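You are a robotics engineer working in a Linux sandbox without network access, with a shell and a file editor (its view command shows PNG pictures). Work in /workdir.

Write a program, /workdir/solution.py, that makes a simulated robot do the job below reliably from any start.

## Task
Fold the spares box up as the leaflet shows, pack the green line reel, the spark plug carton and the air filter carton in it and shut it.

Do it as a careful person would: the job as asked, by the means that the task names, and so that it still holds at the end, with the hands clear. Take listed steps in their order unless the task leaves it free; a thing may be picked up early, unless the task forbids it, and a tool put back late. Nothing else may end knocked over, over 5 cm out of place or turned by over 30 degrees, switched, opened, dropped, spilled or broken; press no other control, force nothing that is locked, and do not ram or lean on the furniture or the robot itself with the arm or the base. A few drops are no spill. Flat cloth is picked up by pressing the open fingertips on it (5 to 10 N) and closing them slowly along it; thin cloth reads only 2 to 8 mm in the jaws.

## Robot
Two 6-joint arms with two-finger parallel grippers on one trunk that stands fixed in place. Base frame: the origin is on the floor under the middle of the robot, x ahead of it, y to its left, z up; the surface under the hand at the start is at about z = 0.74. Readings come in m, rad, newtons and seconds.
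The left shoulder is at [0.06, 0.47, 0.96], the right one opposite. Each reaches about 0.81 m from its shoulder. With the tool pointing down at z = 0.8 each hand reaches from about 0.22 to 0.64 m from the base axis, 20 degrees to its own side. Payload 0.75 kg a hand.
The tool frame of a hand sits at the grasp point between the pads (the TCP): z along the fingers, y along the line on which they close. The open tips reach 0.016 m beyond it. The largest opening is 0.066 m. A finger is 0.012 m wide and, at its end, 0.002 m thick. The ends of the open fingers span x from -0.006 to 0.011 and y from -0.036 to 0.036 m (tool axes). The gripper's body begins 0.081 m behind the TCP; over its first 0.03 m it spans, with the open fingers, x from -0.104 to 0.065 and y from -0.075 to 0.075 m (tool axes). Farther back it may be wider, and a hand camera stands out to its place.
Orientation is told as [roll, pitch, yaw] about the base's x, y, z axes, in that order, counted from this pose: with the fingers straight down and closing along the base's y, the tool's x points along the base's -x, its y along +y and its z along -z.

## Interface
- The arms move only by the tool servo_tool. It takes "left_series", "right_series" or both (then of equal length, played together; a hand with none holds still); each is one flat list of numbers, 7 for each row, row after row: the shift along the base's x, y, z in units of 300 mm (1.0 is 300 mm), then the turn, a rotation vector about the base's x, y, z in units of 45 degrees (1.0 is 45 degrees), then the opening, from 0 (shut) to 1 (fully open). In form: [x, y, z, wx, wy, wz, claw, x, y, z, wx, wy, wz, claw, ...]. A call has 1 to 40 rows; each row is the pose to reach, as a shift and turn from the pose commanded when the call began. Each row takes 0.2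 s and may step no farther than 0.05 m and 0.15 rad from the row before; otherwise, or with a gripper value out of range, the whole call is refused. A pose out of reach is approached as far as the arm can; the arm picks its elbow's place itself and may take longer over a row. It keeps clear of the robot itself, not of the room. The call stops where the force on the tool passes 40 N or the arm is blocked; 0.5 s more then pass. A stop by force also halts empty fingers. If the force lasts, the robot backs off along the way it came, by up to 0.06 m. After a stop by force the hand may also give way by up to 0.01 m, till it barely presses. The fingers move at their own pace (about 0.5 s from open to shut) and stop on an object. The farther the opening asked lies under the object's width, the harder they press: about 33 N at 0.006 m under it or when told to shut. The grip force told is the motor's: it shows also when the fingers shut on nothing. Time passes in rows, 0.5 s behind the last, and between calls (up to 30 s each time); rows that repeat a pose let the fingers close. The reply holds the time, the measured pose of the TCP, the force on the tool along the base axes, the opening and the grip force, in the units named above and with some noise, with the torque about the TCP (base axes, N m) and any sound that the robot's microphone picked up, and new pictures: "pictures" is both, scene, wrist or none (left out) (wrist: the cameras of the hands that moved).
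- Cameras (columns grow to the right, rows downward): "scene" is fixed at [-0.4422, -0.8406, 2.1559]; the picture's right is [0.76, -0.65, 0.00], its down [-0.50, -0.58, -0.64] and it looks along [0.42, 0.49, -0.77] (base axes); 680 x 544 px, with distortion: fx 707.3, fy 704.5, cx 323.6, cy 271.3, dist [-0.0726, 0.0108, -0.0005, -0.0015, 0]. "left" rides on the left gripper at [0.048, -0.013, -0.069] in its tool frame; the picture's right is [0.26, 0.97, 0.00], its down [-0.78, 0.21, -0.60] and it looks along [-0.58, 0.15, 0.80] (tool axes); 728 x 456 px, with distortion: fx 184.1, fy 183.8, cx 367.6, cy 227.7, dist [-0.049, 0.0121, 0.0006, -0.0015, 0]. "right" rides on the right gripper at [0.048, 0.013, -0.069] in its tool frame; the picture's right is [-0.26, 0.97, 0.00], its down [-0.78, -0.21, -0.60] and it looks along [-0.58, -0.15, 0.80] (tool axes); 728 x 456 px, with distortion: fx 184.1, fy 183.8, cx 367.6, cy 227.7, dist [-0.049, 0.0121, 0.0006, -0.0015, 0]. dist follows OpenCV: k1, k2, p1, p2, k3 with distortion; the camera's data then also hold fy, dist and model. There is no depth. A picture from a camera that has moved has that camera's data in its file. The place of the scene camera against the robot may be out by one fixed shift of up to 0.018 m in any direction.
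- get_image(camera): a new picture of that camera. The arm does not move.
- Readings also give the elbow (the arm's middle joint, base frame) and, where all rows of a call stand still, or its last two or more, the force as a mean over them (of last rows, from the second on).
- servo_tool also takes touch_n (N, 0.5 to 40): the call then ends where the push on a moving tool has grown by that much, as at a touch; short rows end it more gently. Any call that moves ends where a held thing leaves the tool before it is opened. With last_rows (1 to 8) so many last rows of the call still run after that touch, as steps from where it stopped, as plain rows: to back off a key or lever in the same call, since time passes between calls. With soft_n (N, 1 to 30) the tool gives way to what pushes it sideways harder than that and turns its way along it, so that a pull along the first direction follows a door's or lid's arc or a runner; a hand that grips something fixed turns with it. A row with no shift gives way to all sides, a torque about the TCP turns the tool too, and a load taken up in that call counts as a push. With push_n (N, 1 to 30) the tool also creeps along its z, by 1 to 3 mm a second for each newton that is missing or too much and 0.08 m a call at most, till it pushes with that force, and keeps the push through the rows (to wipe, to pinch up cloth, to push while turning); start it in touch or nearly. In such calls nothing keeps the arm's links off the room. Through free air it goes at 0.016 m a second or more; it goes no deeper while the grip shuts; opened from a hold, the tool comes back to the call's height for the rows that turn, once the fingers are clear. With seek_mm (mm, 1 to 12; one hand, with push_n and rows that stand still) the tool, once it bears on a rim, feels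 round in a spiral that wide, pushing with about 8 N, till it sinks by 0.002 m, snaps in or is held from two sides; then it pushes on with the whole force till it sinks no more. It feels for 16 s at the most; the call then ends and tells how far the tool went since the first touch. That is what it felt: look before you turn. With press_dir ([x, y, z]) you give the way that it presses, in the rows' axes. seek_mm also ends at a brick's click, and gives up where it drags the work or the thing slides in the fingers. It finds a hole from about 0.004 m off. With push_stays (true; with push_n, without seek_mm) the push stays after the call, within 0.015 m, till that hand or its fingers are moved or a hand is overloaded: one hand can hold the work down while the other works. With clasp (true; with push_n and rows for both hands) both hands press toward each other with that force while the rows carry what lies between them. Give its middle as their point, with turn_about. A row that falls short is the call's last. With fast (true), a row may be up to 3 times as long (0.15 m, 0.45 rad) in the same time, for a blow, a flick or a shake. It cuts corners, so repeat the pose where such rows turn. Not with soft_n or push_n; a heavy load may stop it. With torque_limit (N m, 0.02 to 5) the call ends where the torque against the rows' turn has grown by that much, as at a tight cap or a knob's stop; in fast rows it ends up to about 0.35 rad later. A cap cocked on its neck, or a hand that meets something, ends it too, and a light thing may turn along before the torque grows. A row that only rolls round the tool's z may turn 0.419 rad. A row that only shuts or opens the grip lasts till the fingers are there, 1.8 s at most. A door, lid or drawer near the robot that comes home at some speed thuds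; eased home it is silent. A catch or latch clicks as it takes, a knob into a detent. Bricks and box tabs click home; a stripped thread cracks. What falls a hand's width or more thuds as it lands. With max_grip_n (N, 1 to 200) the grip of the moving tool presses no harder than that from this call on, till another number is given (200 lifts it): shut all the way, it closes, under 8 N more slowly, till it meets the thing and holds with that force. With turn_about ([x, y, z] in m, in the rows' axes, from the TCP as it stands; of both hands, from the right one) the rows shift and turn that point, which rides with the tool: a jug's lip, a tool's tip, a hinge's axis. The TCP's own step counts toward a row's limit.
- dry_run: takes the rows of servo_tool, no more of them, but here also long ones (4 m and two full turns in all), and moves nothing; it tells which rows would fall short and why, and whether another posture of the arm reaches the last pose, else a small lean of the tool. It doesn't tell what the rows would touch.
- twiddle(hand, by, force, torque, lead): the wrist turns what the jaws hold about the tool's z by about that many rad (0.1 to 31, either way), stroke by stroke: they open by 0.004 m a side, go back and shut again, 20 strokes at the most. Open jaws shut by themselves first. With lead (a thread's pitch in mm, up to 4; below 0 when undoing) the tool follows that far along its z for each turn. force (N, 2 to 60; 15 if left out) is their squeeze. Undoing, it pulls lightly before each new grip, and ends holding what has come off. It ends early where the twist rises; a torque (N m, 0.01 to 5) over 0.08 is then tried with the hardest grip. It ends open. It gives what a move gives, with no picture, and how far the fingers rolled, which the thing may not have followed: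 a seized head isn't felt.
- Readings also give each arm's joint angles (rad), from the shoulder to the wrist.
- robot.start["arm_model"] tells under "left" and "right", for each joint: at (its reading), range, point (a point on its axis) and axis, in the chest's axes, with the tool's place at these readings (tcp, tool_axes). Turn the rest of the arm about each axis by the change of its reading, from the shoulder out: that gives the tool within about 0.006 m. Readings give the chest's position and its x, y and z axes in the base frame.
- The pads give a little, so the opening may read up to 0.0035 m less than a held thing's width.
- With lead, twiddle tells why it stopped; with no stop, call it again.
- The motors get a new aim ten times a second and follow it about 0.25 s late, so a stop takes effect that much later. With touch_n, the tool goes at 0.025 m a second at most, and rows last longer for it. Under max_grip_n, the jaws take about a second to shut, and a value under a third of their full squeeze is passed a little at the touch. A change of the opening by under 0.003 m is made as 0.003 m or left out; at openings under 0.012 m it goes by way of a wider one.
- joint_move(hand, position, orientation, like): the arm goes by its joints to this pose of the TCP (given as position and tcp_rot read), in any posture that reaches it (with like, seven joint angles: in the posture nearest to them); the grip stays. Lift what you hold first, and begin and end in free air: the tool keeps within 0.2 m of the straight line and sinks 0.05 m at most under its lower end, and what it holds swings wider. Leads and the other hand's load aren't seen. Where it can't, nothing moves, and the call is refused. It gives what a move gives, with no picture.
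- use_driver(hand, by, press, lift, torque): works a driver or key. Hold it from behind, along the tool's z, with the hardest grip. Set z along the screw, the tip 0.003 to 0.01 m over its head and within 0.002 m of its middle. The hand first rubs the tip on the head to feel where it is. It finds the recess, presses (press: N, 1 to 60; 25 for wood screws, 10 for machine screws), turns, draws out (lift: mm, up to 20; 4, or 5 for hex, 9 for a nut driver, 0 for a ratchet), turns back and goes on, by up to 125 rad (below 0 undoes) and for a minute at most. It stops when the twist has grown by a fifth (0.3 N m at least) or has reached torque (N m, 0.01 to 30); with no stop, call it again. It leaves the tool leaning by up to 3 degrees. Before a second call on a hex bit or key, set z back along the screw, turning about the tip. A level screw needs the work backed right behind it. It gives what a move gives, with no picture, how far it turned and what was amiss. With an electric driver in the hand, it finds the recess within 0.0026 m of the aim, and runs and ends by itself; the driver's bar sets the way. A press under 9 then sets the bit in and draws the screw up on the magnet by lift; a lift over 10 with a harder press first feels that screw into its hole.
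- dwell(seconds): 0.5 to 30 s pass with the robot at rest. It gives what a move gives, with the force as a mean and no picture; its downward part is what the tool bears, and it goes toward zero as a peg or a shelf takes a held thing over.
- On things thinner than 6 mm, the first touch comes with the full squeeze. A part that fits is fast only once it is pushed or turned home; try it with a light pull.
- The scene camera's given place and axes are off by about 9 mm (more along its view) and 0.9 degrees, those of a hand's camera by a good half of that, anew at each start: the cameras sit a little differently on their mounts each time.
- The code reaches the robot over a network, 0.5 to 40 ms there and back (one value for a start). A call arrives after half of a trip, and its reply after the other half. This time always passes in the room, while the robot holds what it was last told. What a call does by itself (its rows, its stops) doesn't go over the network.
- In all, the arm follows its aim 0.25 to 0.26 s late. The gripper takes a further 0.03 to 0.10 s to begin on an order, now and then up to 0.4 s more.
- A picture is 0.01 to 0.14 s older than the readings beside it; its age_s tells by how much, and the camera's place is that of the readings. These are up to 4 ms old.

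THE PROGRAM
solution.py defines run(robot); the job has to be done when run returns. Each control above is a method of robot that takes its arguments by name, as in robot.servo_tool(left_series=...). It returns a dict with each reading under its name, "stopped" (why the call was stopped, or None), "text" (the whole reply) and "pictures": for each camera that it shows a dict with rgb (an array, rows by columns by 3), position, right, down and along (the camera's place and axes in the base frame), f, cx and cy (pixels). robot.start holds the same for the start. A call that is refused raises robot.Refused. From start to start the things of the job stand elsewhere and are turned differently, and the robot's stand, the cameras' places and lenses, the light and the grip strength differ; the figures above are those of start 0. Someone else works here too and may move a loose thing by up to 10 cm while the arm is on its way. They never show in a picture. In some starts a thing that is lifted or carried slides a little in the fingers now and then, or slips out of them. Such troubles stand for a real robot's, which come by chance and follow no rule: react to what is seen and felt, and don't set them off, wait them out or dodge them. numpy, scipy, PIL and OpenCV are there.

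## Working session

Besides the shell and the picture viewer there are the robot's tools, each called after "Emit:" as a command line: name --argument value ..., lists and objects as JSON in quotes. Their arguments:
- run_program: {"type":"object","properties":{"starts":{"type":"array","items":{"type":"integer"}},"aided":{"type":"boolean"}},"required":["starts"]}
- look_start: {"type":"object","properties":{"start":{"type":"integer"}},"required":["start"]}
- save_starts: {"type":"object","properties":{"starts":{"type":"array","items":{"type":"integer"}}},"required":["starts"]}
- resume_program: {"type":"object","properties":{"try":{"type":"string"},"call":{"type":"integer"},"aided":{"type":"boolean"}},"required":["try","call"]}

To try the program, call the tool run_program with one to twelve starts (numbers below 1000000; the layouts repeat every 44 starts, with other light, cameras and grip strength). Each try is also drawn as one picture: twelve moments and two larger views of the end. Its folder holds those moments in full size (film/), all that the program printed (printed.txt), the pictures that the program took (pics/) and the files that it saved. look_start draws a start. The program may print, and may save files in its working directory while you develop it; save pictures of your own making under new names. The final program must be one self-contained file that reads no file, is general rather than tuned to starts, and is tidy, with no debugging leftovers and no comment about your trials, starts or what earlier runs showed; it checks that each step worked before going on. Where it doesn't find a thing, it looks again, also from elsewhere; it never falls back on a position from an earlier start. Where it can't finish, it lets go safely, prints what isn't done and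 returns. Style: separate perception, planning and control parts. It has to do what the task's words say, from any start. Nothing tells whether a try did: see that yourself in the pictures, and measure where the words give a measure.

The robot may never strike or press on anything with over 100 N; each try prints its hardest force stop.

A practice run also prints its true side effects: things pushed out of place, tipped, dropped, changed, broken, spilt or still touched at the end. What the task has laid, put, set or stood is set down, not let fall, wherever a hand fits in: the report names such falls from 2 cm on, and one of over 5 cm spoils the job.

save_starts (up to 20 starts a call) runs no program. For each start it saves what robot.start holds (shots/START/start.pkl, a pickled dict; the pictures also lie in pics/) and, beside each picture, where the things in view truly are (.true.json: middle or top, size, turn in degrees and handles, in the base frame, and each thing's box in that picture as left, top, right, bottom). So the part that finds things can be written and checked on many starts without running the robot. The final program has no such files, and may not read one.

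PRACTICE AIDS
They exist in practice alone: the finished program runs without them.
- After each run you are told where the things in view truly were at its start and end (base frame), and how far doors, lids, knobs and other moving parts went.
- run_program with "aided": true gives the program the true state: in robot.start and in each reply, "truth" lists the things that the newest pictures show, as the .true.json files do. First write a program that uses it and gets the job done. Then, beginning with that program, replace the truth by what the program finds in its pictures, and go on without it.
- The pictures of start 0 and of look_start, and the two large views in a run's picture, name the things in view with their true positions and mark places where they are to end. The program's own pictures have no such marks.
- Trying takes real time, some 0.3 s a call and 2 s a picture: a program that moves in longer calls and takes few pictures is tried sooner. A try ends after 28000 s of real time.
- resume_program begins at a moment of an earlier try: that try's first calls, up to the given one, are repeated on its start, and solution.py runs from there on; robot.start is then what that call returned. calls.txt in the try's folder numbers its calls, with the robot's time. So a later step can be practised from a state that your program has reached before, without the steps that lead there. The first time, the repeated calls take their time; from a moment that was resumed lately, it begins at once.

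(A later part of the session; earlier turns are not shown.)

Emit:
run_program --starts '[200,201,202,203,204,205,206,207,208,209]'

```text
start 200: the program ran to its end; ended at 959 s after 561 calls; force stops 0; side effects: none; picture: runs/098_start200/film.png
truly, at the start (base frame, m): spares box middle [0.427, -0.124, 0.741], turned 152.0 degrees; green line reel middle [0.37, 0.126, 0.749], turned -94.0 degrees; spares box inside top [0.426, -0.126, 0.743], turned 152.0 degrees; spark plug carton middle [0.456, 0.136, 0.749], turned -71.0 degrees; air filter carton middle [0.527, 0.102, 0.748], turned -102.0 degrees; spares box right side middle [0.335, -0.076, 0.741], turned to 0.0 degrees (shut 90.0, open 0.0); spares box right front ear middle [0.38, 0.01, 0.741], turned to -0.0 degrees (shut 90.0, open 0.0); spares box right back ear middle [0.291, -0.159, 0.741], turned to 0.0 degrees (shut 90.0, open 0.0); spares box back wall middle [0.383, -0.208, 0.741], turned to -0.0 degrees (shut 90.0, open 0.0); spares box right lid wing middle [0.257, -0.245, 0.741], turned to 0.0 degrees (shut 90.0, open 0.0); spares box front wall middle [0.471, -0.041, 0.741], turned to -0.0 degrees (shut 90.0, open 0.0); spares box lid middle [0.341, -0.287, 0.741], turned to -0.0 degrees (shut 90.0, open 0.0); spares box inner wall middle [0.495, 0.004, 0.741], turned to 0.0 degrees (shut 90.0, open 0.0); spares box wall top middle [0.483, -0.018, 0.741], turned to -0.0 degrees (shut 90.0, open 0.0); spares box left side middle [0.519, -0.173, 0.741], turned to 0.0 degrees (shut 90.0, open 0.0); spares box left back ear middle [0.475, -0.256, 0.741], turned to 0.0 degrees (shut 90.0, open 0.0)
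truly, at the end (base frame, m): spares box middle [0.351, 0.039, 0.741], turned -169.0 degrees; spares box inside top [0.351, 0.037, 0.743], turned -169.0 degrees; spares box wall top middle [0.338, 0.106, 0.787], turned to 86.9 degrees (shut 90.0, open 0.0); spares box front wall middle [0.337, 0.109, 0.764], turned to 89.4 degrees (shut 90.0, open 0.0); spares box inner wall middle [0.338, 0.102, 0.765], turned to 92.2 degrees (shut 90.0, open 0.0); spares box lid flap middle [0.339, 0.098, 0.762], turned to 84.2 degrees (shut 90.0, open 0.0); spares box back wall middle [0.365, -0.033, 0.764], turned to 87.5 degrees (shut 90.0, open 0.0); spares box lid middle [0.352, 0.032, 0.783], turned to 95.4 degrees (shut 90.0, open 0.0); spares box left side middle [0.43, 0.054, 0.764], turned to 91.6 degrees (shut 90.0, open 0.0); spares box right lid wing middle [0.278, 0.019, 0.766], turned to 95.6 degrees (shut 90.0, open 0.0); spares box right side middle [0.272, 0.023, 0.764], turned to 91.6 degrees (shut 90.0, open 0.0); spares box leaflet middle [0.731, -0.233, 0.873], turned -81.0 degrees
truly, parts that move: spares box right side turns from 90 (shut) to 0 (open) degrees: 0 at the start, 0 to 146.9 on the way, 91.6 at the end; spares box right front ear turns from 90 (shut) to 0 (open) degrees: -0 at the start, -28.9 to 147.2 on the way, 89.6 at the end; spares box right back ear turns from 90 (shut) to 0 (open) degrees: 0 at the start, -28.8 to 161 on the way, 90.3 at the end; spares box back wall turns from 90 (shut) to 0 (open) degrees: -0 at the start, -0.6 to 90.7 on the way, 87.5 at the end; spares box right lid wing turns from 90 (shut) to 0 (open) degrees: 0 at the start, 0 to 164.7 on the way, 95.6 at the end; spares box front wall turns from 90 (shut) to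 0 (open) degrees: -0 at the start, -0 to 90.7 on the way, 89.4 at the end; spares box lid turns from 90 (shut) to 0 (open) degrees: -0 at the start, -0.1 to 95.4 on the way, 95.4 at the end; spares box inner wall turns from 90 (shut) to 0 (open) degrees: 0 at the start, 0 to 124.8 on the way, 92.2 at the end

start 201: the program ran to its end; ended at 962 s after 565 calls; force stops 0; side effects: none; picture: runs/098_start201/film.png
truly, at the start (base frame, m): spares box middle [0.461, -0.136, 0.741], turned -177.0 degrees; green line reel middle [0.323, 0.1, 0.749], turned -83.0 degrees; spares box inside top [0.461, -0.137, 0.743], turned -177.0 degrees; spark plug carton middle [0.408, 0.121, 0.749], turned -67.0 degrees; air filter carton middle [0.531, 0.114, 0.748], turned -118.0 degrees; spares box right side middle [0.357, -0.141, 0.741], turned to 0.0 degrees (shut 90.0, open 0.0); spares box right back ear middle [0.363, -0.235, 0.741], turned to 0.0 degrees (shut 90.0, open 0.0); spares box right front ear middle [0.352, -0.044, 0.741], turned to -0.0 degrees (shut 90.0, open 0.0); spares box back wall middle [0.466, -0.23, 0.741], turned to -0.0 degrees (shut 90.0, open 0.0); spares box front wall middle [0.456, -0.041, 0.741], turned to -0.0 degrees (shut 90.0, open 0.0); spares box right lid wing middle [0.377, -0.326, 0.741], turned to 0.0 degrees (shut 90.0, open 0.0); spares box wall top middle [0.455, -0.016, 0.741], turned to -0.0 degrees (shut 90.0, open 0.0); spares box inner wall middle [0.454, 0.01, 0.741], turned to 0.0 degrees (shut 90.0, open 0.0); spares box lid middle [0.471, -0.319, 0.741], turned to -0.0 degrees (shut 90.0, open 0.0); spares box left side middle [0.565, -0.13, 0.741], turned to 0.0 degrees (shut 90.0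, open 0.0); spares box left back ear middle [0.57, -0.224, 0.741], turned to 0.0 degrees (shut 90.0, open 0.0)
truly, at the end (base frame, m): spares box middle [0.349, 0.034, 0.741], turned -171.0 degrees; spares box inside top [0.349, 0.032, 0.743], turned -171.0 degrees; spares box wall top middle [0.338, 0.102, 0.787], turned to 89.1 degrees (shut 90.0, open 0.0); spares box front wall middle [0.337, 0.105, 0.764], turned to 89.4 degrees (shut 90.0, open 0.0); spares box inner wall middle [0.338, 0.098, 0.764], turned to 90.0 degrees (shut 90.0, open 0.0); spares box lid flap middle [0.339, 0.093, 0.762], turned to 84.3 degrees (shut 90.0, open 0.0); spares box right front ear middle [0.285, 0.093, 0.764], turned to 89.6 degrees (shut 90.0, open 0.0); spares box back wall middle [0.361, -0.038, 0.764], turned to 87.4 degrees (shut 90.0, open 0.0); spares box lid middle [0.35, 0.027, 0.783], turned to 95.3 degrees (shut 90.0, open 0.0); spares box left side middle [0.429, 0.047, 0.764], turned to 91.6 degrees (shut 90.0, open 0.0); spares box right lid wing middle [0.275, 0.017, 0.766], turned to 96.2 degrees (shut 90.0, open 0.0); spares box right side middle [0.268, 0.021, 0.764], turned to 90.0 degrees (shut 90.0, open 0.0); spares box leaflet middle [0.726, -0.239, 0.873], turned -96.0 degrees
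truly, parts that move: spares box right side turns from 90 (shut) to 0 (open) degrees: 0 at the start, 0 to 142.4 on the way, 90 at the end; spares box right back ear turns from 90 (shut) to 0 (open) degrees: 0 at the start, -17.5 to 160.4 on the way, 89.6 at the end; spares box right front ear turns from 90 (shut) to 0 (open) degrees: -0 at the start, -17.5 to 150.2 on the way, 89.6 at the end; spares box back wall turns from 90 (shut) to 0 (open) degrees: -0 at the start, -0.4 to 90.7 on the way, 87.4 at the end; spares box front wall turns from 90 (shut) to 0 (open) degrees: -0 at the start, -0 to 91.4 on the way, 89.4 at the end; spares box right lid wing turns from 90 (shut) to 0 (open) degrees: 0 at the start, 0 to 165.1 on the way, 96.2 at the end; spares box wall top turns from 90 (shut) to 0 (open) degrees: -0 at the start, -0.1 to 91.5 on the way, 89.1 at the end; spares box inner wall turns from 90 (shut) to 0 (open) degrees: 0 at the start, 0 to 123.3 on the way, 90 at the end

start 202: the program ran to its end; ended at 1079 s after 613 calls; force stops 0; side effects: none; picture: runs/098_start202/film.png
truly, at the start (base frame, m): spares box middle [0.392, -0.188, 0.741], turned -2.0 degrees; green line reel middle [0.309, 0.161, 0.749], turned -78.0 degrees; spares box inside top [0.392, -0.186, 0.743], turned -2.0 degrees; spark plug carton middle [0.383, 0.154, 0.749], turned -74.0 degrees; air filter carton middle [0.451, 0.156, 0.748], turned -107.0 degrees; spares box left side middle [0.288, -0.184, 0.741], turned to 0.0 degrees (shut 90.0, open 0.0); spares box front wall middle [0.388, -0.282, 0.741], turned to -0.0 degrees (shut 90.0, open 0.0); spares box back wall middle [0.396, -0.094, 0.741], turned to -0.0 degrees (shut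 90.0, open 0.0); spares box wall top middle [0.387, -0.308, 0.741], turned to -0.0 degrees (shut 90.0, open 0.0); spares box left front ear middle [0.284, -0.28, 0.741], turned to -0.0 degrees (shut 90.0, open 0.0); spares box right side middle [0.496, -0.192, 0.741], turned to -0.0 degrees (shut 90.0, open 0.0); spares box left back ear middle [0.292, -0.09, 0.741], turned to 0.0 degrees (shut 90.0, open 0.0); spares box inner wall middle [0.386, -0.333, 0.741], turned to 0.0 degrees (shut 90.0, open 0.0); spares box right front ear middle [0.492, -0.289, 0.741], turned to -0.0 degrees (shut 90.0, open 0.0); spares box right back ear middle [0.499, -0.098, 0.741], turned to 0.0 degrees (shut 90.0, open 0.0); spares box lid middle [0.399, -0.005, 0.741], turned to -0.0 degrees (shut 90.0, open 0.0)
truly, at the end (base frame, m): spares box middle [0.359, -0.014, 0.741], turned -5.0 degrees; spares box inside top [0.359, -0.012, 0.743], turned -5.0 degrees; spares box wall top middle [0.353, -0.082, 0.787], turned to 89.1 degrees (shut 90.0, open 0.0); spares box front wall middle [0.353, -0.086, 0.764], turned to 89.4 degrees (shut 90.0, open 0.0); spares box inner wall middle [0.353, -0.079, 0.764], turned to 90.3 degrees (shut 90.0, open 0.0); spares box lid flap middle [0.354, -0.074, 0.762], turned to 83.8 degrees (shut 90.0, open 0.0); spares box left front ear middle [0.301, -0.077, 0.763], turned to 89.6 degrees (shut 90.0, open 0.0); spares box lid middle [0.36, -0.007, 0.783], turned to 95.4 degrees (shut 90.0, open 0.0); spares box back wall middle [0.366, 0.058, 0.764], turned to 87.5 degrees (shut 90.0, open 0.0); spares box right side middle [0.44, -0.021, 0.764], turned to 91.6 degrees (shut 90.0, open 0.0); spares box left side middle [0.278, -0.007,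 0.764], turned to 91.1 degrees (shut 90.0, open 0.0); spares box left lid wing middle [0.285, -0.002, 0.766], turned to 95.8 degrees (shut 90.0, open 0.0); spares box leaflet middle [0.657, -0.189, 0.873], turned -82.0 degrees
truly, parts that move: spares box left side turns from 90 (shut) to 0 (open) degrees: 0 at the start, 0 to 146.3 on the way, 91.1 at the end; spares box front wall turns from 90 (shut) to 0 (open) degrees: -0 at the start, -0 to 90.7 on the way, 89.4 at the end; spares box back wall turns from 90 (shut) to 0 (open) degrees: -0 at the start, -0.6 to 90.7 on the way, 87.5 at the end; spares box wall top turns from 90 (shut) to 0 (open) degrees: -0 at the start, -0.1 to 93.8 on the way, 89.1 at the end; spares box left front ear turns from 90 (shut) to 0 (open) degrees: -0 at the start, -27.9 to 150.8 on the way, 89.6 at the end; spares box right side turns from 90 (shut) to 0 (open) degrees: -0 at the start, -0 to 139.5 on the way, 91.6 at the end; spares box left back ear turns from 90 (shut) to 0 (open) degrees: 0 at the start, -27.9 to 160.7 on the way, 90.1 at the end; spares box inner wall turns from 90 (shut) to 0 (open) degrees: 0 at the start, 0 to 122.4 on the way, 90.3 at the end

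start 203: the program ran to its end; ended at 1005 s after 587 calls; force stops 0; side effects: none; picture: runs/098_start203/film.png
truly, at the start (base frame, m): spares box middle [0.404, -0.08, 0.741], turned 166.0 degrees; green line reel middle [0.308, 0.157, 0.749], turned -82.0 degrees; spares box inside top [0.404, -0.081, 0.743], turned 166.0 degrees; spark plug carton middle [0.361, 0.162, 0.749], turned -88.0 degrees; air filter carton middle [0.481, 0.158, 0.748], turned -56.0 degrees; spares box right back ear middle [0.281, -0.146, 0.741], turned to 0.0 degrees (shut 90.0, open 0.0); spares box right side middle [0.303, -0.055, 0.741], turned to 0.0 degrees (shut 90.0, open 0.0); spares box back wall middle [0.381, -0.171, 0.741], turned to -0.0 degrees (shut 90.0, open 0.0); spares box right lid wing middle [0.268, -0.238, 0.741], turned to 0.0 degrees (shut 90.0, open 0.0); spares box lid middle [0.36, -0.258, 0.741], turned to -0.0 degrees (shut 90.0, open 0.0); spares box right front ear middle [0.326, 0.039, 0.741], turned to -0.0 degrees (shut 90.0, open 0.0); spares box front wall middle [0.427, 0.012, 0.741], turned to -0.0 degrees (shut 90.0, open 0.0); spares box left back ear middle [0.482, -0.196, 0.741], turned to 0.0 degrees (shut 90.0, open 0.0); spares box left side middle [0.505, -0.105, 0.741], turned to 0.0 degrees (shut 90.0, open 0.0); spares box wall top middle [0.433, 0.037, 0.741], turned to -0.0 degrees (shut 90.0, open 0.0); spares box left lid wing middle [0.451, -0.283, 0.741], turned to 0.0 degrees (shut 90.0, open 0.0)
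truly, at the end (base frame, m): spares box middle [0.345, 0.024, 0.741], turned -173.0 degrees; spares box inside top [0.345, 0.022, 0.743], turned -173.0 degrees; spares box wall top middle [0.337, 0.092, 0.787], turned to 87.7 degrees (shut 90.0, open 0.0); spares box front wall middle [0.336, 0.095, 0.764], turned to 89.4 degrees (shut 90.0, open 0.0); spares box inner wall middle [0.337, 0.088, 0.765], turned to 91.4 degrees (shut 90.0, open 0.0); spares box lid flap middle [0.338, 0.084, 0.763], turned to 84.8 degrees (shut 90.0, open 0.0); spares box right front ear middle [0.285, 0.085, 0.763], turned to 89.6 degrees (shut 90.0, open 0.0); spares box back wall middle [0.355, -0.048, 0.764], turned to 87.5 degrees (shut 90.0, open 0.0); spares box lid middle [0.346, 0.017, 0.784], turned to 94.9 degrees (shut 90.0, open 0.0); spares box left side middle [0.425, 0.034, 0.764], turned to 91.6 degrees (shut 90.0, open 0.0); spares box right lid wing middle [0.272, 0.009, 0.767], turned to 97.5 degrees (shut 90.0, open 0.0); spares box right side middle [0.265, 0.013, 0.764], turned to 91.4 degrees (shut 90.0, open 0.0); spares box leaflet middle [0.686, -0.18, 0.873], turned -97.0 degrees; orange t-shirt middle [0.534, -0.572, 0.777], its own corners (two of the hem, then the upper outer ends) [[0.462, -0.571, 0.741], [0.533, -0.558, 0.742], [0.586, -0.661, 0.741], [0.485, -0.498, 0.742]], the middle of its top edge [0.623, -0.583, 0.745], 18% lying open
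truly, parts that move: spares box right back ear turns from 90 (shut) to 0 (open) degrees: 0 at the start, -28.9 to 161.3 on the way, 91.8 at the end; spares box right side turns from 90 (shut) to 0 (open) degrees: 0 at the start, 0 to 146.9 on the way, 91.4 at the end; spares box back wall turns from 90 (shut) to 0 (open) degrees: -0 at the start, -0.7 to 90.7 on the way, 87.5 at the end; spares box right lid wing turns from 90 (shut) to 0 (open) degrees: 0 at the start, 0 to 168.2 on the way, 97.5 at the end; spares box lid turns from 90 (shut) to 0 (open) degrees: -0 at the start, -0.3 to 95.3 on the way, 94.9 at the end; spares box right front ear turns from 90 (shut) to 0 (open) degrees: -0 at the start, -28.9 to 151.8 on the way, 89.6 at the end; spares box front wall turns from 90 (shut) to 0 (open) degrees: -0 at the start, -0 to 90.7 on the way, 89.4 at the end; spares box left back ear turns from 90 (shut) to 0 (open) degrees: 0 at the start, -14.4 to 158 on the way, 91.8 at the end

start 204: the program ran to its end; ended at 1011 s after 610 calls; force stops 0; side effects: none; picture: runs/098_start204/film.png
truly, at the start (base frame, m): spares box middle [0.414, -0.157, 0.741], turned 168.0 degrees; green line reel middle [0.265, 0.157, 0.749], turned -65.0 degrees; spares box inside top [0.414, -0.158, 0.743], turned 168.0 degrees; spark plug carton middle [0.373, 0.204, 0.749], turned -110.0 degrees; air filter carton middle [0.456, 0.159, 0.748], turned -105.0 degrees; spares box right front ear middle [0.332, -0.041, 0.741], turned to -0.0 degrees (shut 90.0, open 0.0); spares box right side middle [0.312, -0.135, 0.741], turned to 0.0 degrees (shut 90.0, open 0.0); spares box inner wall middle [0.444, -0.014, 0.741], turned to 0.0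 degrees (shut 90.0, open 0.0); spares box wall top middle [0.439, -0.039, 0.741], turned to -0.0 degrees (shut 90.0, open 0.0); spares box right back ear middle [0.293, -0.227, 0.741], turned to 0.0 degrees (shut 90.0, open 0.0); spares box front wall middle [0.433, -0.064, 0.741], turned to -0.0 degrees (shut 90.0, open 0.0); spares box back wall middle [0.395, -0.249, 0.741], turned to -0.0 degrees (shut 90.0, open 0.0); spares box right lid wing middle [0.284, -0.319, 0.741], turned to 0.0 degrees (shut 90.0, open 0.0); spares box lid middle [0.377, -0.336, 0.741], turned to -0.0 degrees (shut 90.0, open 0.0); spares box left front ear middle [0.536, -0.083, 0.741], turned to -0.0 degrees (shut 90.0, open 0.0); spares box left side middle [0.516, -0.178, 0.741], turned to 0.0 degrees (shut 90.0, open 0.0)
truly, at the end (base frame, m): spares box middle [0.359, 0.029, 0.741], turned -170.0 degrees; spares box inside top [0.36, 0.027, 0.743], turned -170.0 degrees; spares box wall top middle [0.347, 0.097, 0.787], turned to 90.5 degrees (shut 90.0, open 0.0); spares box front wall middle [0.347, 0.1, 0.764], turned to 89.4 degrees (shut 90.0, open 0.0); spares box inner wall middle [0.348, 0.093, 0.764], turned to 88.6 degrees (shut 90.0, open 0.0); spares box lid flap middle [0.349, 0.088, 0.762], turned to 84.3 degrees (shut 90.0, open 0.0); spares box right front ear middle [0.296, 0.087, 0.763], turned to 89.6 degrees (shut 90.0, open 0.0); spares box lid middle [0.36, 0.022, 0.783], turned to 95.3 degrees (shut 90.0, open 0.0); spares box back wall middle [0.372, -0.042, 0.764], turned to 87.4 degrees (shut 90.0, open 0.0); spares box left side middle [0.439, 0.043, 0.764], turned to 91.6 degrees (shut 90.0, open 0.0); spares box right lid wing middle [0.286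, 0.011, 0.766], turned to 95.7 degrees (shut 90.0, open 0.0); spares box right side middle [0.279, 0.015, 0.764], turned to 91.2 degrees (shut 90.0, open 0.0); spares box leaflet middle [0.665, -0.166, 0.873], turned -85.0 degrees; orange t-shirt middle [0.534, -0.572, 0.777], its own corners (two of the hem, then the upper outer ends) [[0.462, -0.571, 0.741], [0.533, -0.558, 0.742], [0.586, -0.661, 0.741], [0.485, -0.498, 0.742]], the middle of its top edge [0.623, -0.583, 0.745], 18% lying open
truly, parts that move: spares box right front ear turns from 90 (shut) to 0 (open) degrees: -0 at the start, -26.3 to 150 on the way, 89.6 at the end; spares box right side turns from 90 (shut) to 0 (open) degrees: 0 at the start, 0 to 145.6 on the way, 91.2 at the end; spares box inner wall turns from 90 (shut) to 0 (open) degrees: 0 at the start, -0.1 to 121.7 on the way, 88.6 at the end; spares box wall top turns from 90 (shut) to 0 (open) degrees: -0 at the start, -0.1 to 92.4 on the way, 90.5 at the end; spares box right back ear turns from 90 (shut) to 0 (open) degrees: 0 at the start, -26.3 to 161.1 on the way, 90.1 at the end; spares box front wall turns from 90 (shut) to 0 (open) degrees: -0 at the start, -0 to 90.7 on the way, 89.4 at the end; spares box back wall turns from 90 (shut) to 0 (open) degrees: -0 at the start, -0.6 to 90.7 on the way, 87.4 at the end; spares box right lid wing turns from 90 (shut) to 0 (open) degrees: 0 at the start, 0 to 164.9 on the way, 95.7 at the end

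start 205: the program ran to its end; ended at 962 s after 560 calls; force stops 0; side effects: none; picture: runs/098_start205/film.png
truly, at the start (base frame, m): spares box middle [0.319, -0.151, 0.741], turned -169.0 degrees; green line reel middle [0.258, 0.119, 0.749], turned -66.0 degrees; spares box inside top [0.319, -0.153, 0.743], turned -169.0 degrees; spark plug carton middle [0.326, 0.112, 0.749], turned -72.0 degrees; air filter carton middle [0.437, 0.083, 0.748], turned -116.0 degrees; spares box back wall middle [0.337, -0.243, 0.741], turned to -0.0 degrees (shut 90.0, open 0.0); spares box left back ear middle [0.439, -0.222, 0.741], turned to 0.0 degrees (shut 90.0, open 0.0); spares box lid middle [0.355, -0.331, 0.741], turned to -0.0 degrees (shut 90.0, open 0.0); spares box left side middle [0.421, -0.131, 0.741], turned to 0.0 degrees (shut 90.0, open 0.0); spares box right back ear middle [0.235, -0.263, 0.741], turned to 0.0 degrees (shut 90.0, open 0.0); spares box left lid wing middle [0.447, -0.315, 0.741], turned to 0.0 degrees (shut 90.0, open 0.0); spares box right side middle [0.216, -0.171, 0.741], turned to 0.0 degrees (shut 90.0, open 0.0); spares box right lid wing middle [0.263, -0.352, 0.741], turned to 0.0 degrees (shut 90.0, open 0.0); spares box front wall middle [0.3, -0.059, 0.741], turned to -0.0 degrees (shut 90.0, open 0.0); spares box leaflet middle [0.615, -0.228, 0.873], turned -104.0 degrees; spares box inner wall middle [0.29, -0.008, 0.741], turned to 0.0 degrees (shut 90.0, open 0.0)
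truly, at the end (base frame, m): spares box middle [0.339, 0.009, 0.741], turned -167.0 degrees; spares box inside top [0.339, 0.007, 0.743], turned -167.0 degrees; spares box wall top middle [0.324, 0.076, 0.787], turned to 90.1 degrees (shut 90.0, open 0.0); spares box front wall middle [0.323, 0.079, 0.764], turned to 89.4 degrees (shut 90.0, open 0.0); spares box inner wall middle [0.325, 0.072, 0.764], turned to 89.0 degrees (shut 90.0, open 0.0); spares box lid flap middle [0.326, 0.067, 0.762], turned to 84.2 degrees (shut 90.0, open 0.0); spares box right front ear middle [0.272, 0.064, 0.764], turned to 89.6 degrees (shut 90.0, open 0.0); spares box back wall middle [0.355, -0.062, 0.764], turned to 87.4 degrees (shut 90.0, open 0.0); spares box lid middle [0.341, 0.002, 0.783], turned to 95.3 degrees (shut 90.0, open 0.0); spares box left side middle [0.418, 0.026, 0.764], turned to 91.6 degrees (shut 90.0, open 0.0); spares box right lid wing middle [0.266, -0.013, 0.766], turned to 93.9 degrees (shut 90.0, open 0.0); spares box right side middle [0.26, -0.009, 0.764], turned to 90.3 degrees (shut 90.0, open 0.0); spares box leaflet middle [0.615, -0.228, 0.873], turned -104.0 degrees
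truly, parts that move: spares box back wall turns from 90 (shut) to 0 (open) degrees: -0 at the start, -0.6 to 90.7 on the way, 87.4 at the end; spares box left back ear turns from 90 (shut) to 0 (open) degrees: 0 at the start, -21.3 to 157.5 on the way, 89.7 at the end; spares box lid turns from 90 (shut) to 0 (open) degrees: -0 at the start, -0.2 to 95.3 on the way, 95.3 at the end; spares box left side turns from 90 (shut) to 0 (open) degrees: 0 at the start, 0 to 143.8 on the way, 91.6 at the end; spares box right back ear turns from 90 (shut) to 0 (open) degrees: 0 at the start, -24.8 to 161.3 on the way, 89.8 at the end; spares box left lid wing turns from 90 (shut) to 0 (open) degrees: 0 at the start, 0 to 165.5 on the way, 95.8 at the end; spares box right side turns from 90 (shut) to 0 (open) degrees: 0 at the start, 0 to 145 on the way, 90.3 at the end; spares box right lid wing turns from 90 (shut) to 0 (open) degrees: 0 at the start, 0 to 161.9 on the way, 93.9 at the end

start 206: the program ran to its end; ended at 998 s after 582 calls; force stops 1, the hardest at 40 N; side effects: none; picture: runs/098_start206/film.png
truly, at the start (base frame, m): spares box middle [0.352, -0.159, 0.741], turned -171.0 degrees; green line reel middle [0.222, 0.146, 0.749], turned -109.0 degrees; spares box inside top [0.352, -0.16, 0.743], turned -171.0 degrees; spark plug carton middle [0.339, 0.186, 0.749], turned -76.0 degrees; air filter carton middle [0.438, 0.189, 0.748], turned -68.0 degrees; spares box right front ear middle [0.234, -0.078, 0.741], turned to -0.0 degrees (shut 90.0, open 0.0); spares box front wall middle [0.338, -0.065, 0.741], turned to -0.0 degrees (shut 90.0, open 0.0); spares box wall top middle [0.334, -0.04, 0.741], turned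 to -0.0 degrees (shut 90.0, open 0.0); spares box inner wall middle [0.33, -0.015, 0.741], turned to 0.0 degrees (shut 90.0, open 0.0); spares box right side middle [0.249, -0.174, 0.741], turned to 0.0 degrees (shut 90.0, open 0.0); spares box left front ear middle [0.44, -0.048, 0.741], turned to -0.0 degrees (shut 90.0, open 0.0); spares box left side middle [0.455, -0.143, 0.741], turned to 0.0 degrees (shut 90.0, open 0.0); spares box right back ear middle [0.263, -0.267, 0.741], turned to 0.0 degrees (shut 90.0, open 0.0); spares box back wall middle [0.366, -0.252, 0.741], turned to -0.0 degrees (shut 90.0, open 0.0); spares box leaflet middle [0.6, -0.157, 0.873], turned -84.0 degrees; spares box left back ear middle [0.468, -0.236, 0.741], turned to 0.0 degrees (shut 90.0, open 0.0)
truly, at the end (base frame, m): spares box inside top [0.353, 0.019, 0.743], turned -174.0 degrees; spares box wall top middle [0.345, 0.088, 0.787], turned to 89.3 degrees (shut 90.0, open 0.0); spares box front wall middle [0.344, 0.092, 0.764], turned to 89.4 degrees (shut 90.0, open 0.0); spares box inner wall middle [0.345, 0.085, 0.764], turned to 89.8 degrees (shut 90.0, open 0.0); spares box lid flap middle [0.346, 0.08, 0.763], turned to 84.6 degrees (shut 90.0, open 0.0); spares box right front ear middle [0.292, 0.082, 0.764], turned to 89.6 degrees (shut 90.0, open 0.0); spares box back wall middle [0.361, -0.052, 0.764], turned to 87.4 degrees (shut 90.0, open 0.0); spares box lid middle [0.353, 0.013, 0.784], turned to 95.0 degrees (shut 90.0, open 0.0); spares box left side middle [0.433, 0.029, 0.764], turned to 91.1 degrees (shut 90.0, open 0.0); spares box right lid wing middle [0.278, 0.007, 0.767], turned to 95.3 degrees (shut 90.0, open 0.0); spares box right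 side middle [0.272, 0.011, 0.764], turned to 90.8 degrees (shut 90.0, open 0.0); spares box leaflet middle [0.6, -0.157, 0.873], turned -84.0 degrees; orange t-shirt middle [0.484, -0.572, 0.777], its own corners (two of the hem, then the upper outer ends) [[0.412, -0.571, 0.741], [0.483, -0.558, 0.742], [0.536, -0.661, 0.741], [0.435, -0.498, 0.742]], the middle of its top edge [0.573, -0.583, 0.745], 18% lying open
truly, parts that move: spares box right front ear turns from 90 (shut) to 0 (open) degrees: -0 at the start, -29.3 to 150.9 on the way, 89.6 at the end; spares box front wall turns from 90 (shut) to 0 (open) degrees: -0 at the start, -0 to 90.7 on the way, 89.4 at the end; spares box wall top turns from 90 (shut) to 0 (open) degrees: -0 at the start, -0.1 to 90.8 on the way, 89.3 at the end; spares box inner wall turns from 90 (shut) to 0 (open) degrees: 0 at the start, -0.1 to 122.4 on the way, 89.8 at the end; spares box right side turns from 90 (shut) to 0 (open) degrees: 0 at the start, 0 to 147 on the way, 90.8 at the end; spares box left front ear turns from 90 (shut) to 0 (open) degrees: -0 at the start, -15.6 to 149 on the way, 89.6 at the end; spares box left side turns from 90 (shut) to 0 (open) degrees: 0 at the start, 0 to 141.8 on the way, 91.1 at the end; spares box right back ear turns from 90 (shut) to 0 (open) degrees: 0 at the start, -29.2 to 161.3 on the way, 89.9 at the end

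start 207: the program ran to its end; ended at 1094 s after 639 calls; force stops 0; side effects: none; picture: runs/098_start207/film.png
truly, at the start (base frame, m): spares box middle [0.449, -0.166, 0.741], turned 176.0 degrees; green line reel middle [0.342, 0.136, 0.749], turned -73.0 degrees; spares box inside top [0.449, -0.168, 0.743], turned 176.0 degrees; spark plug carton middle [0.458, 0.123, 0.749], turned -107.0 degrees; air filter carton middle [0.544, 0.111, 0.748], turned -110.0 degrees; spares box right side middle [0.345, -0.158, 0.741], turned to 0.0 degrees (shut 90.0, open 0.0); spares box right back ear middle [0.339, -0.252, 0.741], turned to 0.0 degrees (shut 90.0, open 0.0); spares box back wall middle [0.442, -0.26, 0.741], turned to -0.0 degrees (shut 90.0, open 0.0); spares box right front ear middle [0.352, -0.062, 0.741], turned to -0.0 degrees (shut 90.0, open 0.0); spares box front wall middle [0.456, -0.072, 0.741], turned to -0.0 degrees (shut 90.0, open 0.0); spares box right lid wing middle [0.342, -0.345, 0.741], turned to 0.0 degrees (shut 90.0, open 0.0); spares box wall top middle [0.458, -0.046, 0.741], turned to -0.0 degrees (shut 90.0, open 0.0); spares box lid middle [0.436, -0.349, 0.741], turned to -0.0 degrees (shut 90.0, open 0.0); spares box left side middle [0.553, -0.173, 0.741], turned to 0.0 degrees (shut 90.0, open 0.0); spares box left back ear middle [0.546, -0.267, 0.741], turned to 0.0 degrees (shut 90.0, open 0.0); spares box inner wall middle [0.459, -0.021, 0.741], turned to 0.0 degrees (shut 90.0, open 0.0)
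truly, at the end (base frame, m): spares box middle [0.346, 0.024, 0.741], turned -164.0 degrees; spares box inside top [0.346, 0.022, 0.743], turned -164.0 degrees; spares box wall top middle [0.327, 0.09, 0.786], turned to 91.1 degrees (shut 90.0, open 0.0); spares box front wall middle [0.326, 0.093, 0.764], turned to 89.4 degrees (shut 90.0, open 0.0); spares box inner wall middle [0.328, 0.086, 0.764], turned to 87.9 degrees (shut 90.0, open 0.0); spares box lid flap middle [0.329, 0.081, 0.762], turned to 84.2 degrees (shut 90.0, open 0.0); spares box lid middle [0.348, 0.017, 0.783], turned to 95.4 degrees (shut 90.0, open 0.0); spares box back wall middle [0.366, -0.046, 0.764], turned to 87.5 degrees (shut 90.0, open 0.0); spares box left side middle [0.424, 0.046, 0.764], turned to 91.6 degrees (shut 90.0, open 0.0); spares box right lid wing middle [0.276, -0.002, 0.766], turned to 98.9 degrees (shut 90.0, open 0.0); spares box right side middle [0.268, 0.001, 0.764], turned to 90.7 degrees (shut 90.0, open 0.0); spares box leaflet middle [0.698, -0.25, 0.873], turned -97.0 degrees
truly, parts that move: spares box right side turns from 90 (shut) to 0 (open) degrees: 0 at the start, 0 to 146.6 on the way, 90.7 at the end; spares box right back ear turns from 90 (shut) to 0 (open) degrees: 0 at the start, -27.9 to 160.8 on the way, 89.7 at the end; spares box back wall turns from 90 (shut) to 0 (open) degrees: -0 at the start, -0.3 to 90.7 on the way, 87.5 at the end; spares box right front ear turns from 90 (shut) to 0 (open) degrees: -0 at the start, -27.9 to 151.1 on the way, 89.6 at the end; spares box front wall turns from 90 (shut) to 0 (open) degrees: -0 at the start, -0 to 90.7 on the way, 89.4 at the end; spares box right lid wing turns from 90 (shut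) to 0 (open) degrees: 0 at the start, 0 to 170.4 on the way, 98.9 at the end; spares box wall top turns from 90 (shut) to 0 (open) degrees: -0 at the start, -0.1 to 92.7 on the way, 91.1 at the end; spares box lid turns from 90 (shut) to 0 (open) degrees: -0 at the start, -0.2 to 95.4 on the way, 95.4 at the end

start 208: the program ran to its end; ended at 985 s after 581 calls; force stops 0; side effects: none; picture: runs/098_start208/film.png
truly, at the start (base frame, m): spares box middle [0.385, -0.2, 0.741], turned 163.0 degrees; green line reel middle [0.266, 0.104, 0.749], turned -106.0 degrees; spares box inside top [0.384, -0.201, 0.743], turned 163.0 degrees; spark plug carton middle [0.39, 0.1, 0.749], turned -102.0 degrees; air filter carton middle [0.464, 0.039, 0.748], turned -105.0 degrees; spares box front wall middle [0.412, -0.109, 0.741], turned to -0.0 degrees (shut 90.0, open 0.0); spares box right side middle [0.285, -0.17, 0.741], turned to 0.0 degrees (shut 90.0, open 0.0); spares box wall top middle [0.419, -0.085, 0.741], turned to -0.0 degrees (shut 90.0, open 0.0); spares box right front ear middle [0.313, -0.077, 0.741], turned to -0.0 degrees (shut 90.0, open 0.0); spares box back wall middle [0.358, -0.29, 0.741], turned to -0.0 degrees (shut 90.0, open 0.0); spares box left side middle [0.485, -0.229, 0.741], turned to 0.0 degrees (shut 90.0, open 0.0); spares box inner wall middle [0.426, -0.06, 0.741], turned to 0.0 degrees (shut 90.0, open 0.0); spares box left front ear middle [0.512, -0.137, 0.741], turned to -0.0 degrees (shut 90.0, open 0.0); spares box right back ear middle [0.258, -0.26, 0.741], turned to 0.0 degrees (shut 90.0, open 0.0); spares box left back ear middle [0.458, -0.319, 0.741], turned to 0.0 degrees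 (shut 90.0, open 0.0); spares box leaflet middle [0.648, -0.224, 0.873], turned -89.0 degrees
truly, at the end (base frame, m): spares box middle [0.342, 0.036, 0.741], turned -169.0 degrees; spares box inside top [0.342, 0.034, 0.743], turned -169.0 degrees; spares box wall top middle [0.329, 0.103, 0.786], turned to 90.9 degrees (shut 90.0, open 0.0); spares box front wall middle [0.329, 0.106, 0.764], turned to 89.4 degrees (shut 90.0, open 0.0); spares box inner wall middle [0.33, 0.099, 0.764], turned to 88.2 degrees (shut 90.0, open 0.0); spares box lid flap middle [0.331, 0.095, 0.763], turned to 84.5 degrees (shut 90.0, open 0.0); spares box right front ear middle [0.277, 0.093, 0.764], turned to 89.6 degrees (shut 90.0, open 0.0); spares box back wall middle [0.356, -0.036, 0.764], turned to 87.4 degrees (shut 90.0, open 0.0); spares box lid middle [0.343, 0.029, 0.784], turned to 95.0 degrees (shut 90.0, open 0.0); spares box left side middle [0.422, 0.051, 0.764], turned to 91.6 degrees (shut 90.0, open 0.0); spares box right lid wing middle [0.269, 0.016, 0.767], turned to 93.6 degrees (shut 90.0, open 0.0); spares box right side middle [0.262, 0.02, 0.764], turned to 90.6 degrees (shut 90.0, open 0.0); spares box leaflet middle [0.648, -0.224, 0.873], turned -89.0 degrees
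truly, parts that move: spares box front wall turns from 90 (shut) to 0 (open) degrees: -0 at the start, -0 to 90.6 on the way, 89.4 at the end; spares box right side turns from 90 (shut) to 0 (open) degrees: 0 at the start, 0 to 145.1 on the way, 90.6 at the end; spares box wall top turns from 90 (shut) to 0 (open) degrees: -0 at the start, -0.1 to 91.6 on the way, 90.9 at the end; spares box right front ear turns from 90 (shut) to 0 (open) degrees: -0 at the start, -25.1 to 149.2 on the way, 89.6 at the end; spares box back wall turns from 90 (shut) to 0 (open) degrees: -0 at the start, -0.1 to 90.7 on the way, 87.4 at the end; spares box left side turns from 90 (shut) to 0 (open) degrees: 0 at the start, 0 to 141.5 on the way, 91.6 at the end; spares box inner wall turns from 90 (shut) to 0 (open) degrees: 0 at the start, -0.1 to 121.2 on the way, 88.2 at the end; spares box left front ear turns from 90 (shut) to 0 (open) degrees: -0 at the start, -14.7 to 148.5 on the way, 89.6 at the end

start 209: the program ran to its end; ended at 1044 s after 602 calls; force stops 0; side effects: none; picture: runs/098_start209/film.png
truly, at the start (base frame, m): spares box middle [0.393, -0.284, 0.741], turned 14.0 degrees; green line reel middle [0.267, 0.036, 0.749], turned -74.0 degrees; spares box inside top [0.393, -0.282, 0.743], turned 14.0 degrees; spark plug carton middle [0.351, 0.077, 0.749], turned -78.0 degrees; air filter carton middle [0.489, 0.052, 0.748], turned -112.0 degrees; spares box front wall middle [0.417, -0.375, 0.741], turned to -0.0 degrees (shut 90.0, open 0.0); spares box wall top middle [0.423, -0.4, 0.741], turned to -0.0 degrees (shut 90.0, open 0.0); spares box inner wall middle [0.429, -0.425, 0.741], turned to 0.0 degrees (shut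 90.0, open 0.0); spares box left front ear middle [0.317, -0.404, 0.741], turned to -0.0 degrees (shut 90.0, open 0.0); spares box lid flap middle [0.326, -0.025, 0.741], turned to 0.0 degrees (shut 90.0, open 0.0); spares box left side middle [0.292, -0.31, 0.741], turned to 0.0 degrees (shut 90.0, open 0.0); spares box right front ear middle [0.518, -0.352, 0.741], turned to -0.0 degrees (shut 90.0, open 0.0); spares box right side middle [0.494, -0.258, 0.741], turned to -0.0 degrees (shut 90.0, open 0.0); spares box right lid wing middle [0.438, -0.08, 0.741], turned to 0.0 degrees (shut 90.0, open 0.0); spares box lid middle [0.347, -0.107, 0.741], turned to -0.0 degrees (shut 90.0, open 0.0); spares box back wall middle [0.37, -0.193, 0.741], turned to -0.0 degrees (shut 90.0, open 0.0)
truly, at the end (base frame, m): spares box inside top [0.361, -0.036, 0.743], turned -6.0 degrees; spares box wall top middle [0.353, -0.106, 0.786], turned to 90.7 degrees (shut 90.0, open 0.0); spares box front wall middle [0.353, -0.109, 0.764], turned to 89.4 degrees (shut 90.0, open 0.0); spares box inner wall middle [0.354, -0.102, 0.764], turned to 88.5 degrees (shut 90.0, open 0.0); spares box lid flap middle [0.354, -0.098, 0.762], turned to 84.0 degrees (shut 90.0, open 0.0); spares box back wall middle [0.369, 0.034, 0.764], turned to 87.4 degrees (shut 90.0, open 0.0); spares box left back ear middle [0.313, 0.036, 0.764], turned to 89.6 degrees (shut 90.0, open 0.0); spares box lid middle [0.362, -0.031, 0.783], turned to 95.4 degrees (shut 90.0, open 0.0); spares box right side middle [0.441, -0.047, 0.764], turned to 91.6 degrees (shut 90.0, open 0.0); spares box left side middle [0.28, -0.029, 0.764], turned to 90.8 degrees (shut 90.0, open 0.0); spares box left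 lid wing middle [0.287, -0.025, 0.766], turned to 96.2 degrees (shut 90.0, open 0.0); spares box leaflet middle [0.657, -0.268, 0.873], turned -93.0 degrees
truly, parts that move: spares box front wall turns from 90 (shut) to 0 (open) degrees: -0 at the start, -0 to 90.7 on the way, 89.4 at the end; spares box wall top turns from 90 (shut) to 0 (open) degrees: -0 at the start, -0.1 to 92.4 on the way, 90.7 at the end; spares box inner wall turns from 90 (shut) to 0 (open) degrees: 0 at the start, 0 to 122.2 on the way, 88.5 at the end; spares box left front ear turns from 90 (shut) to 0 (open) degrees: -0 at the start, -19.4 to 149.2 on the way, 89.6 at the end; spares box lid flap turns from 90 (shut) to 0 (open) degrees: 0 at the start, 0 to 109 on the way, 84 at the end; spares box left side turns from 90 (shut) to 0 (open) degrees: 0 at the start, 0 to 143.1 on the way, 90.8 at the end; spares box right front ear turns from 90 (shut) to 0 (open) degrees: -0 at the start, -14.7 to 147.4 on the way, 89.6 at the end; spares box right side turns from 90 (shut) to 0 (open) degrees: -0 at the start, -0 to 141.5 on the way, 91.6 at the end
```

```bash
cd /workdir; wc -c runs/098_*/printed.txt; ls runs/098_start200 runs/098_start200/film; ls runs/098_start200/pics | tail -14; grep -n -i "stop" runs/098_start206/calls.txt | head; sed -n 1,3p runs/098_start206/calls.txt | cut -c1-200
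```

```text
0 runs/098_start200/printed.txt
0 runs/098_start201/printed.txt
0 runs/098_start202/printed.txt
0 runs/098_start203/printed.txt
0 runs/098_start204/printed.txt
0 runs/098_start205/printed.txt
0 runs/098_start206/printed.txt
0 runs/098_start207/printed.txt
0 runs/098_start208/printed.txt
0 runs/098_start209/printed.txt
0 total
runs/098_start200:
calls.txt
film
film.png
pics
printed.txt
solution.py

runs/098_start200/film:
00_0s.png
01_40s.png
02_85s.png
03_109s.png
04_153s.png
05_222s.png
06_310s.png
07_442s.png
08_609s.png
09_714s.png
10_838s.png
11_959s.png
584_left.json
584_left.png
585_right.json
585_right.png
586_left.json
586_left.png
587_right.json
587_right.png
589_left.json
589_left.png
614_left.json
614_left.png
615_right.json
615_right.png
1 1.1 s joint_move
2 1.8 s servo_tool
3 3.4 s joint_move
```

View /workdir/runs/098_start206/film.png

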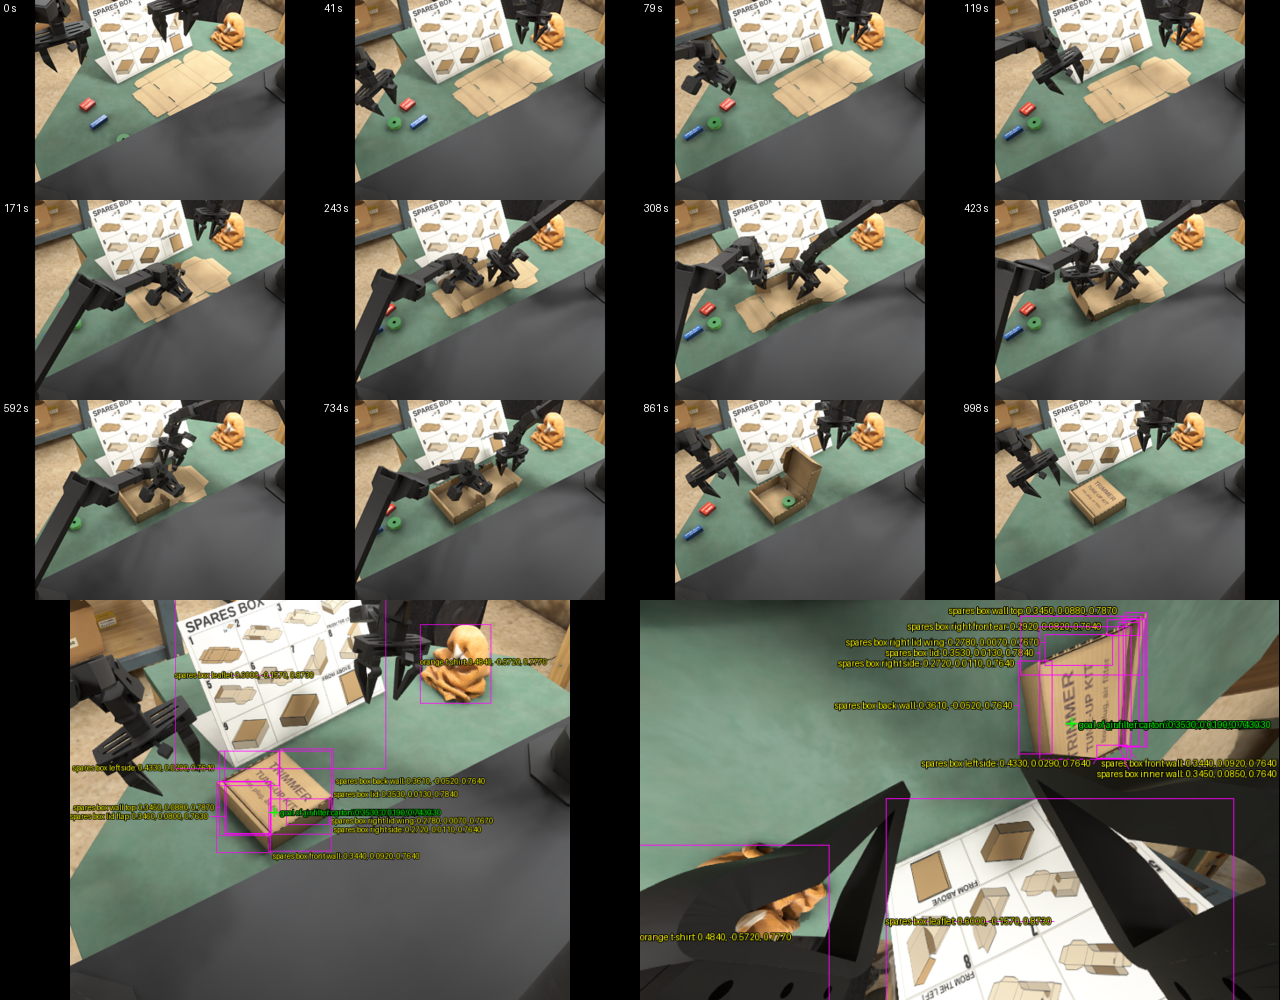

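```bash
cd /workdir && cat > verify.py <<'E'
import sys,glob,cv2,numpy as np
rows=[]
for d in sorted(glob.glob('runs/%s_start*'%sys.argv[1])):
    ps=sorted(glob.glob(d+'/pics/*.png'),key=lambda p:int(p.split('/')[-1].split('_')[0]))
    a=cv2.imread(ps[-3])[::-1,::-1]; a=a[120:456,150:578]; a=cv2.resize(a,(320,251))
    b=cv2.imread(sorted(glob.glob(d+'/film/*.png'))[-1]); b=cv2.resize(b,(320,251))
    t=np.ascontiguousarray(np.vstack([a,b])); cv2.putText(t,d.split('start')[1],(5,22),0,.8,(0,255,255),2); rows.append(t)
while len(rows)%5: rows.append(rows[0]*0)
cv2.imwrite('v/a.png',np.vstack([np.hstack(rows[i:i+5]) for i in range(0,len(rows),5)]))
E
python3 verify.py 098; awk '{print $4,$5,$6,$7,$8}' runs/098_start206/calls.txt | sort | uniq -c | sort -rn | head
```

```text
    454 servo_tool    
    110 get_image    
     13 dwell    
      5 joint_move    
```

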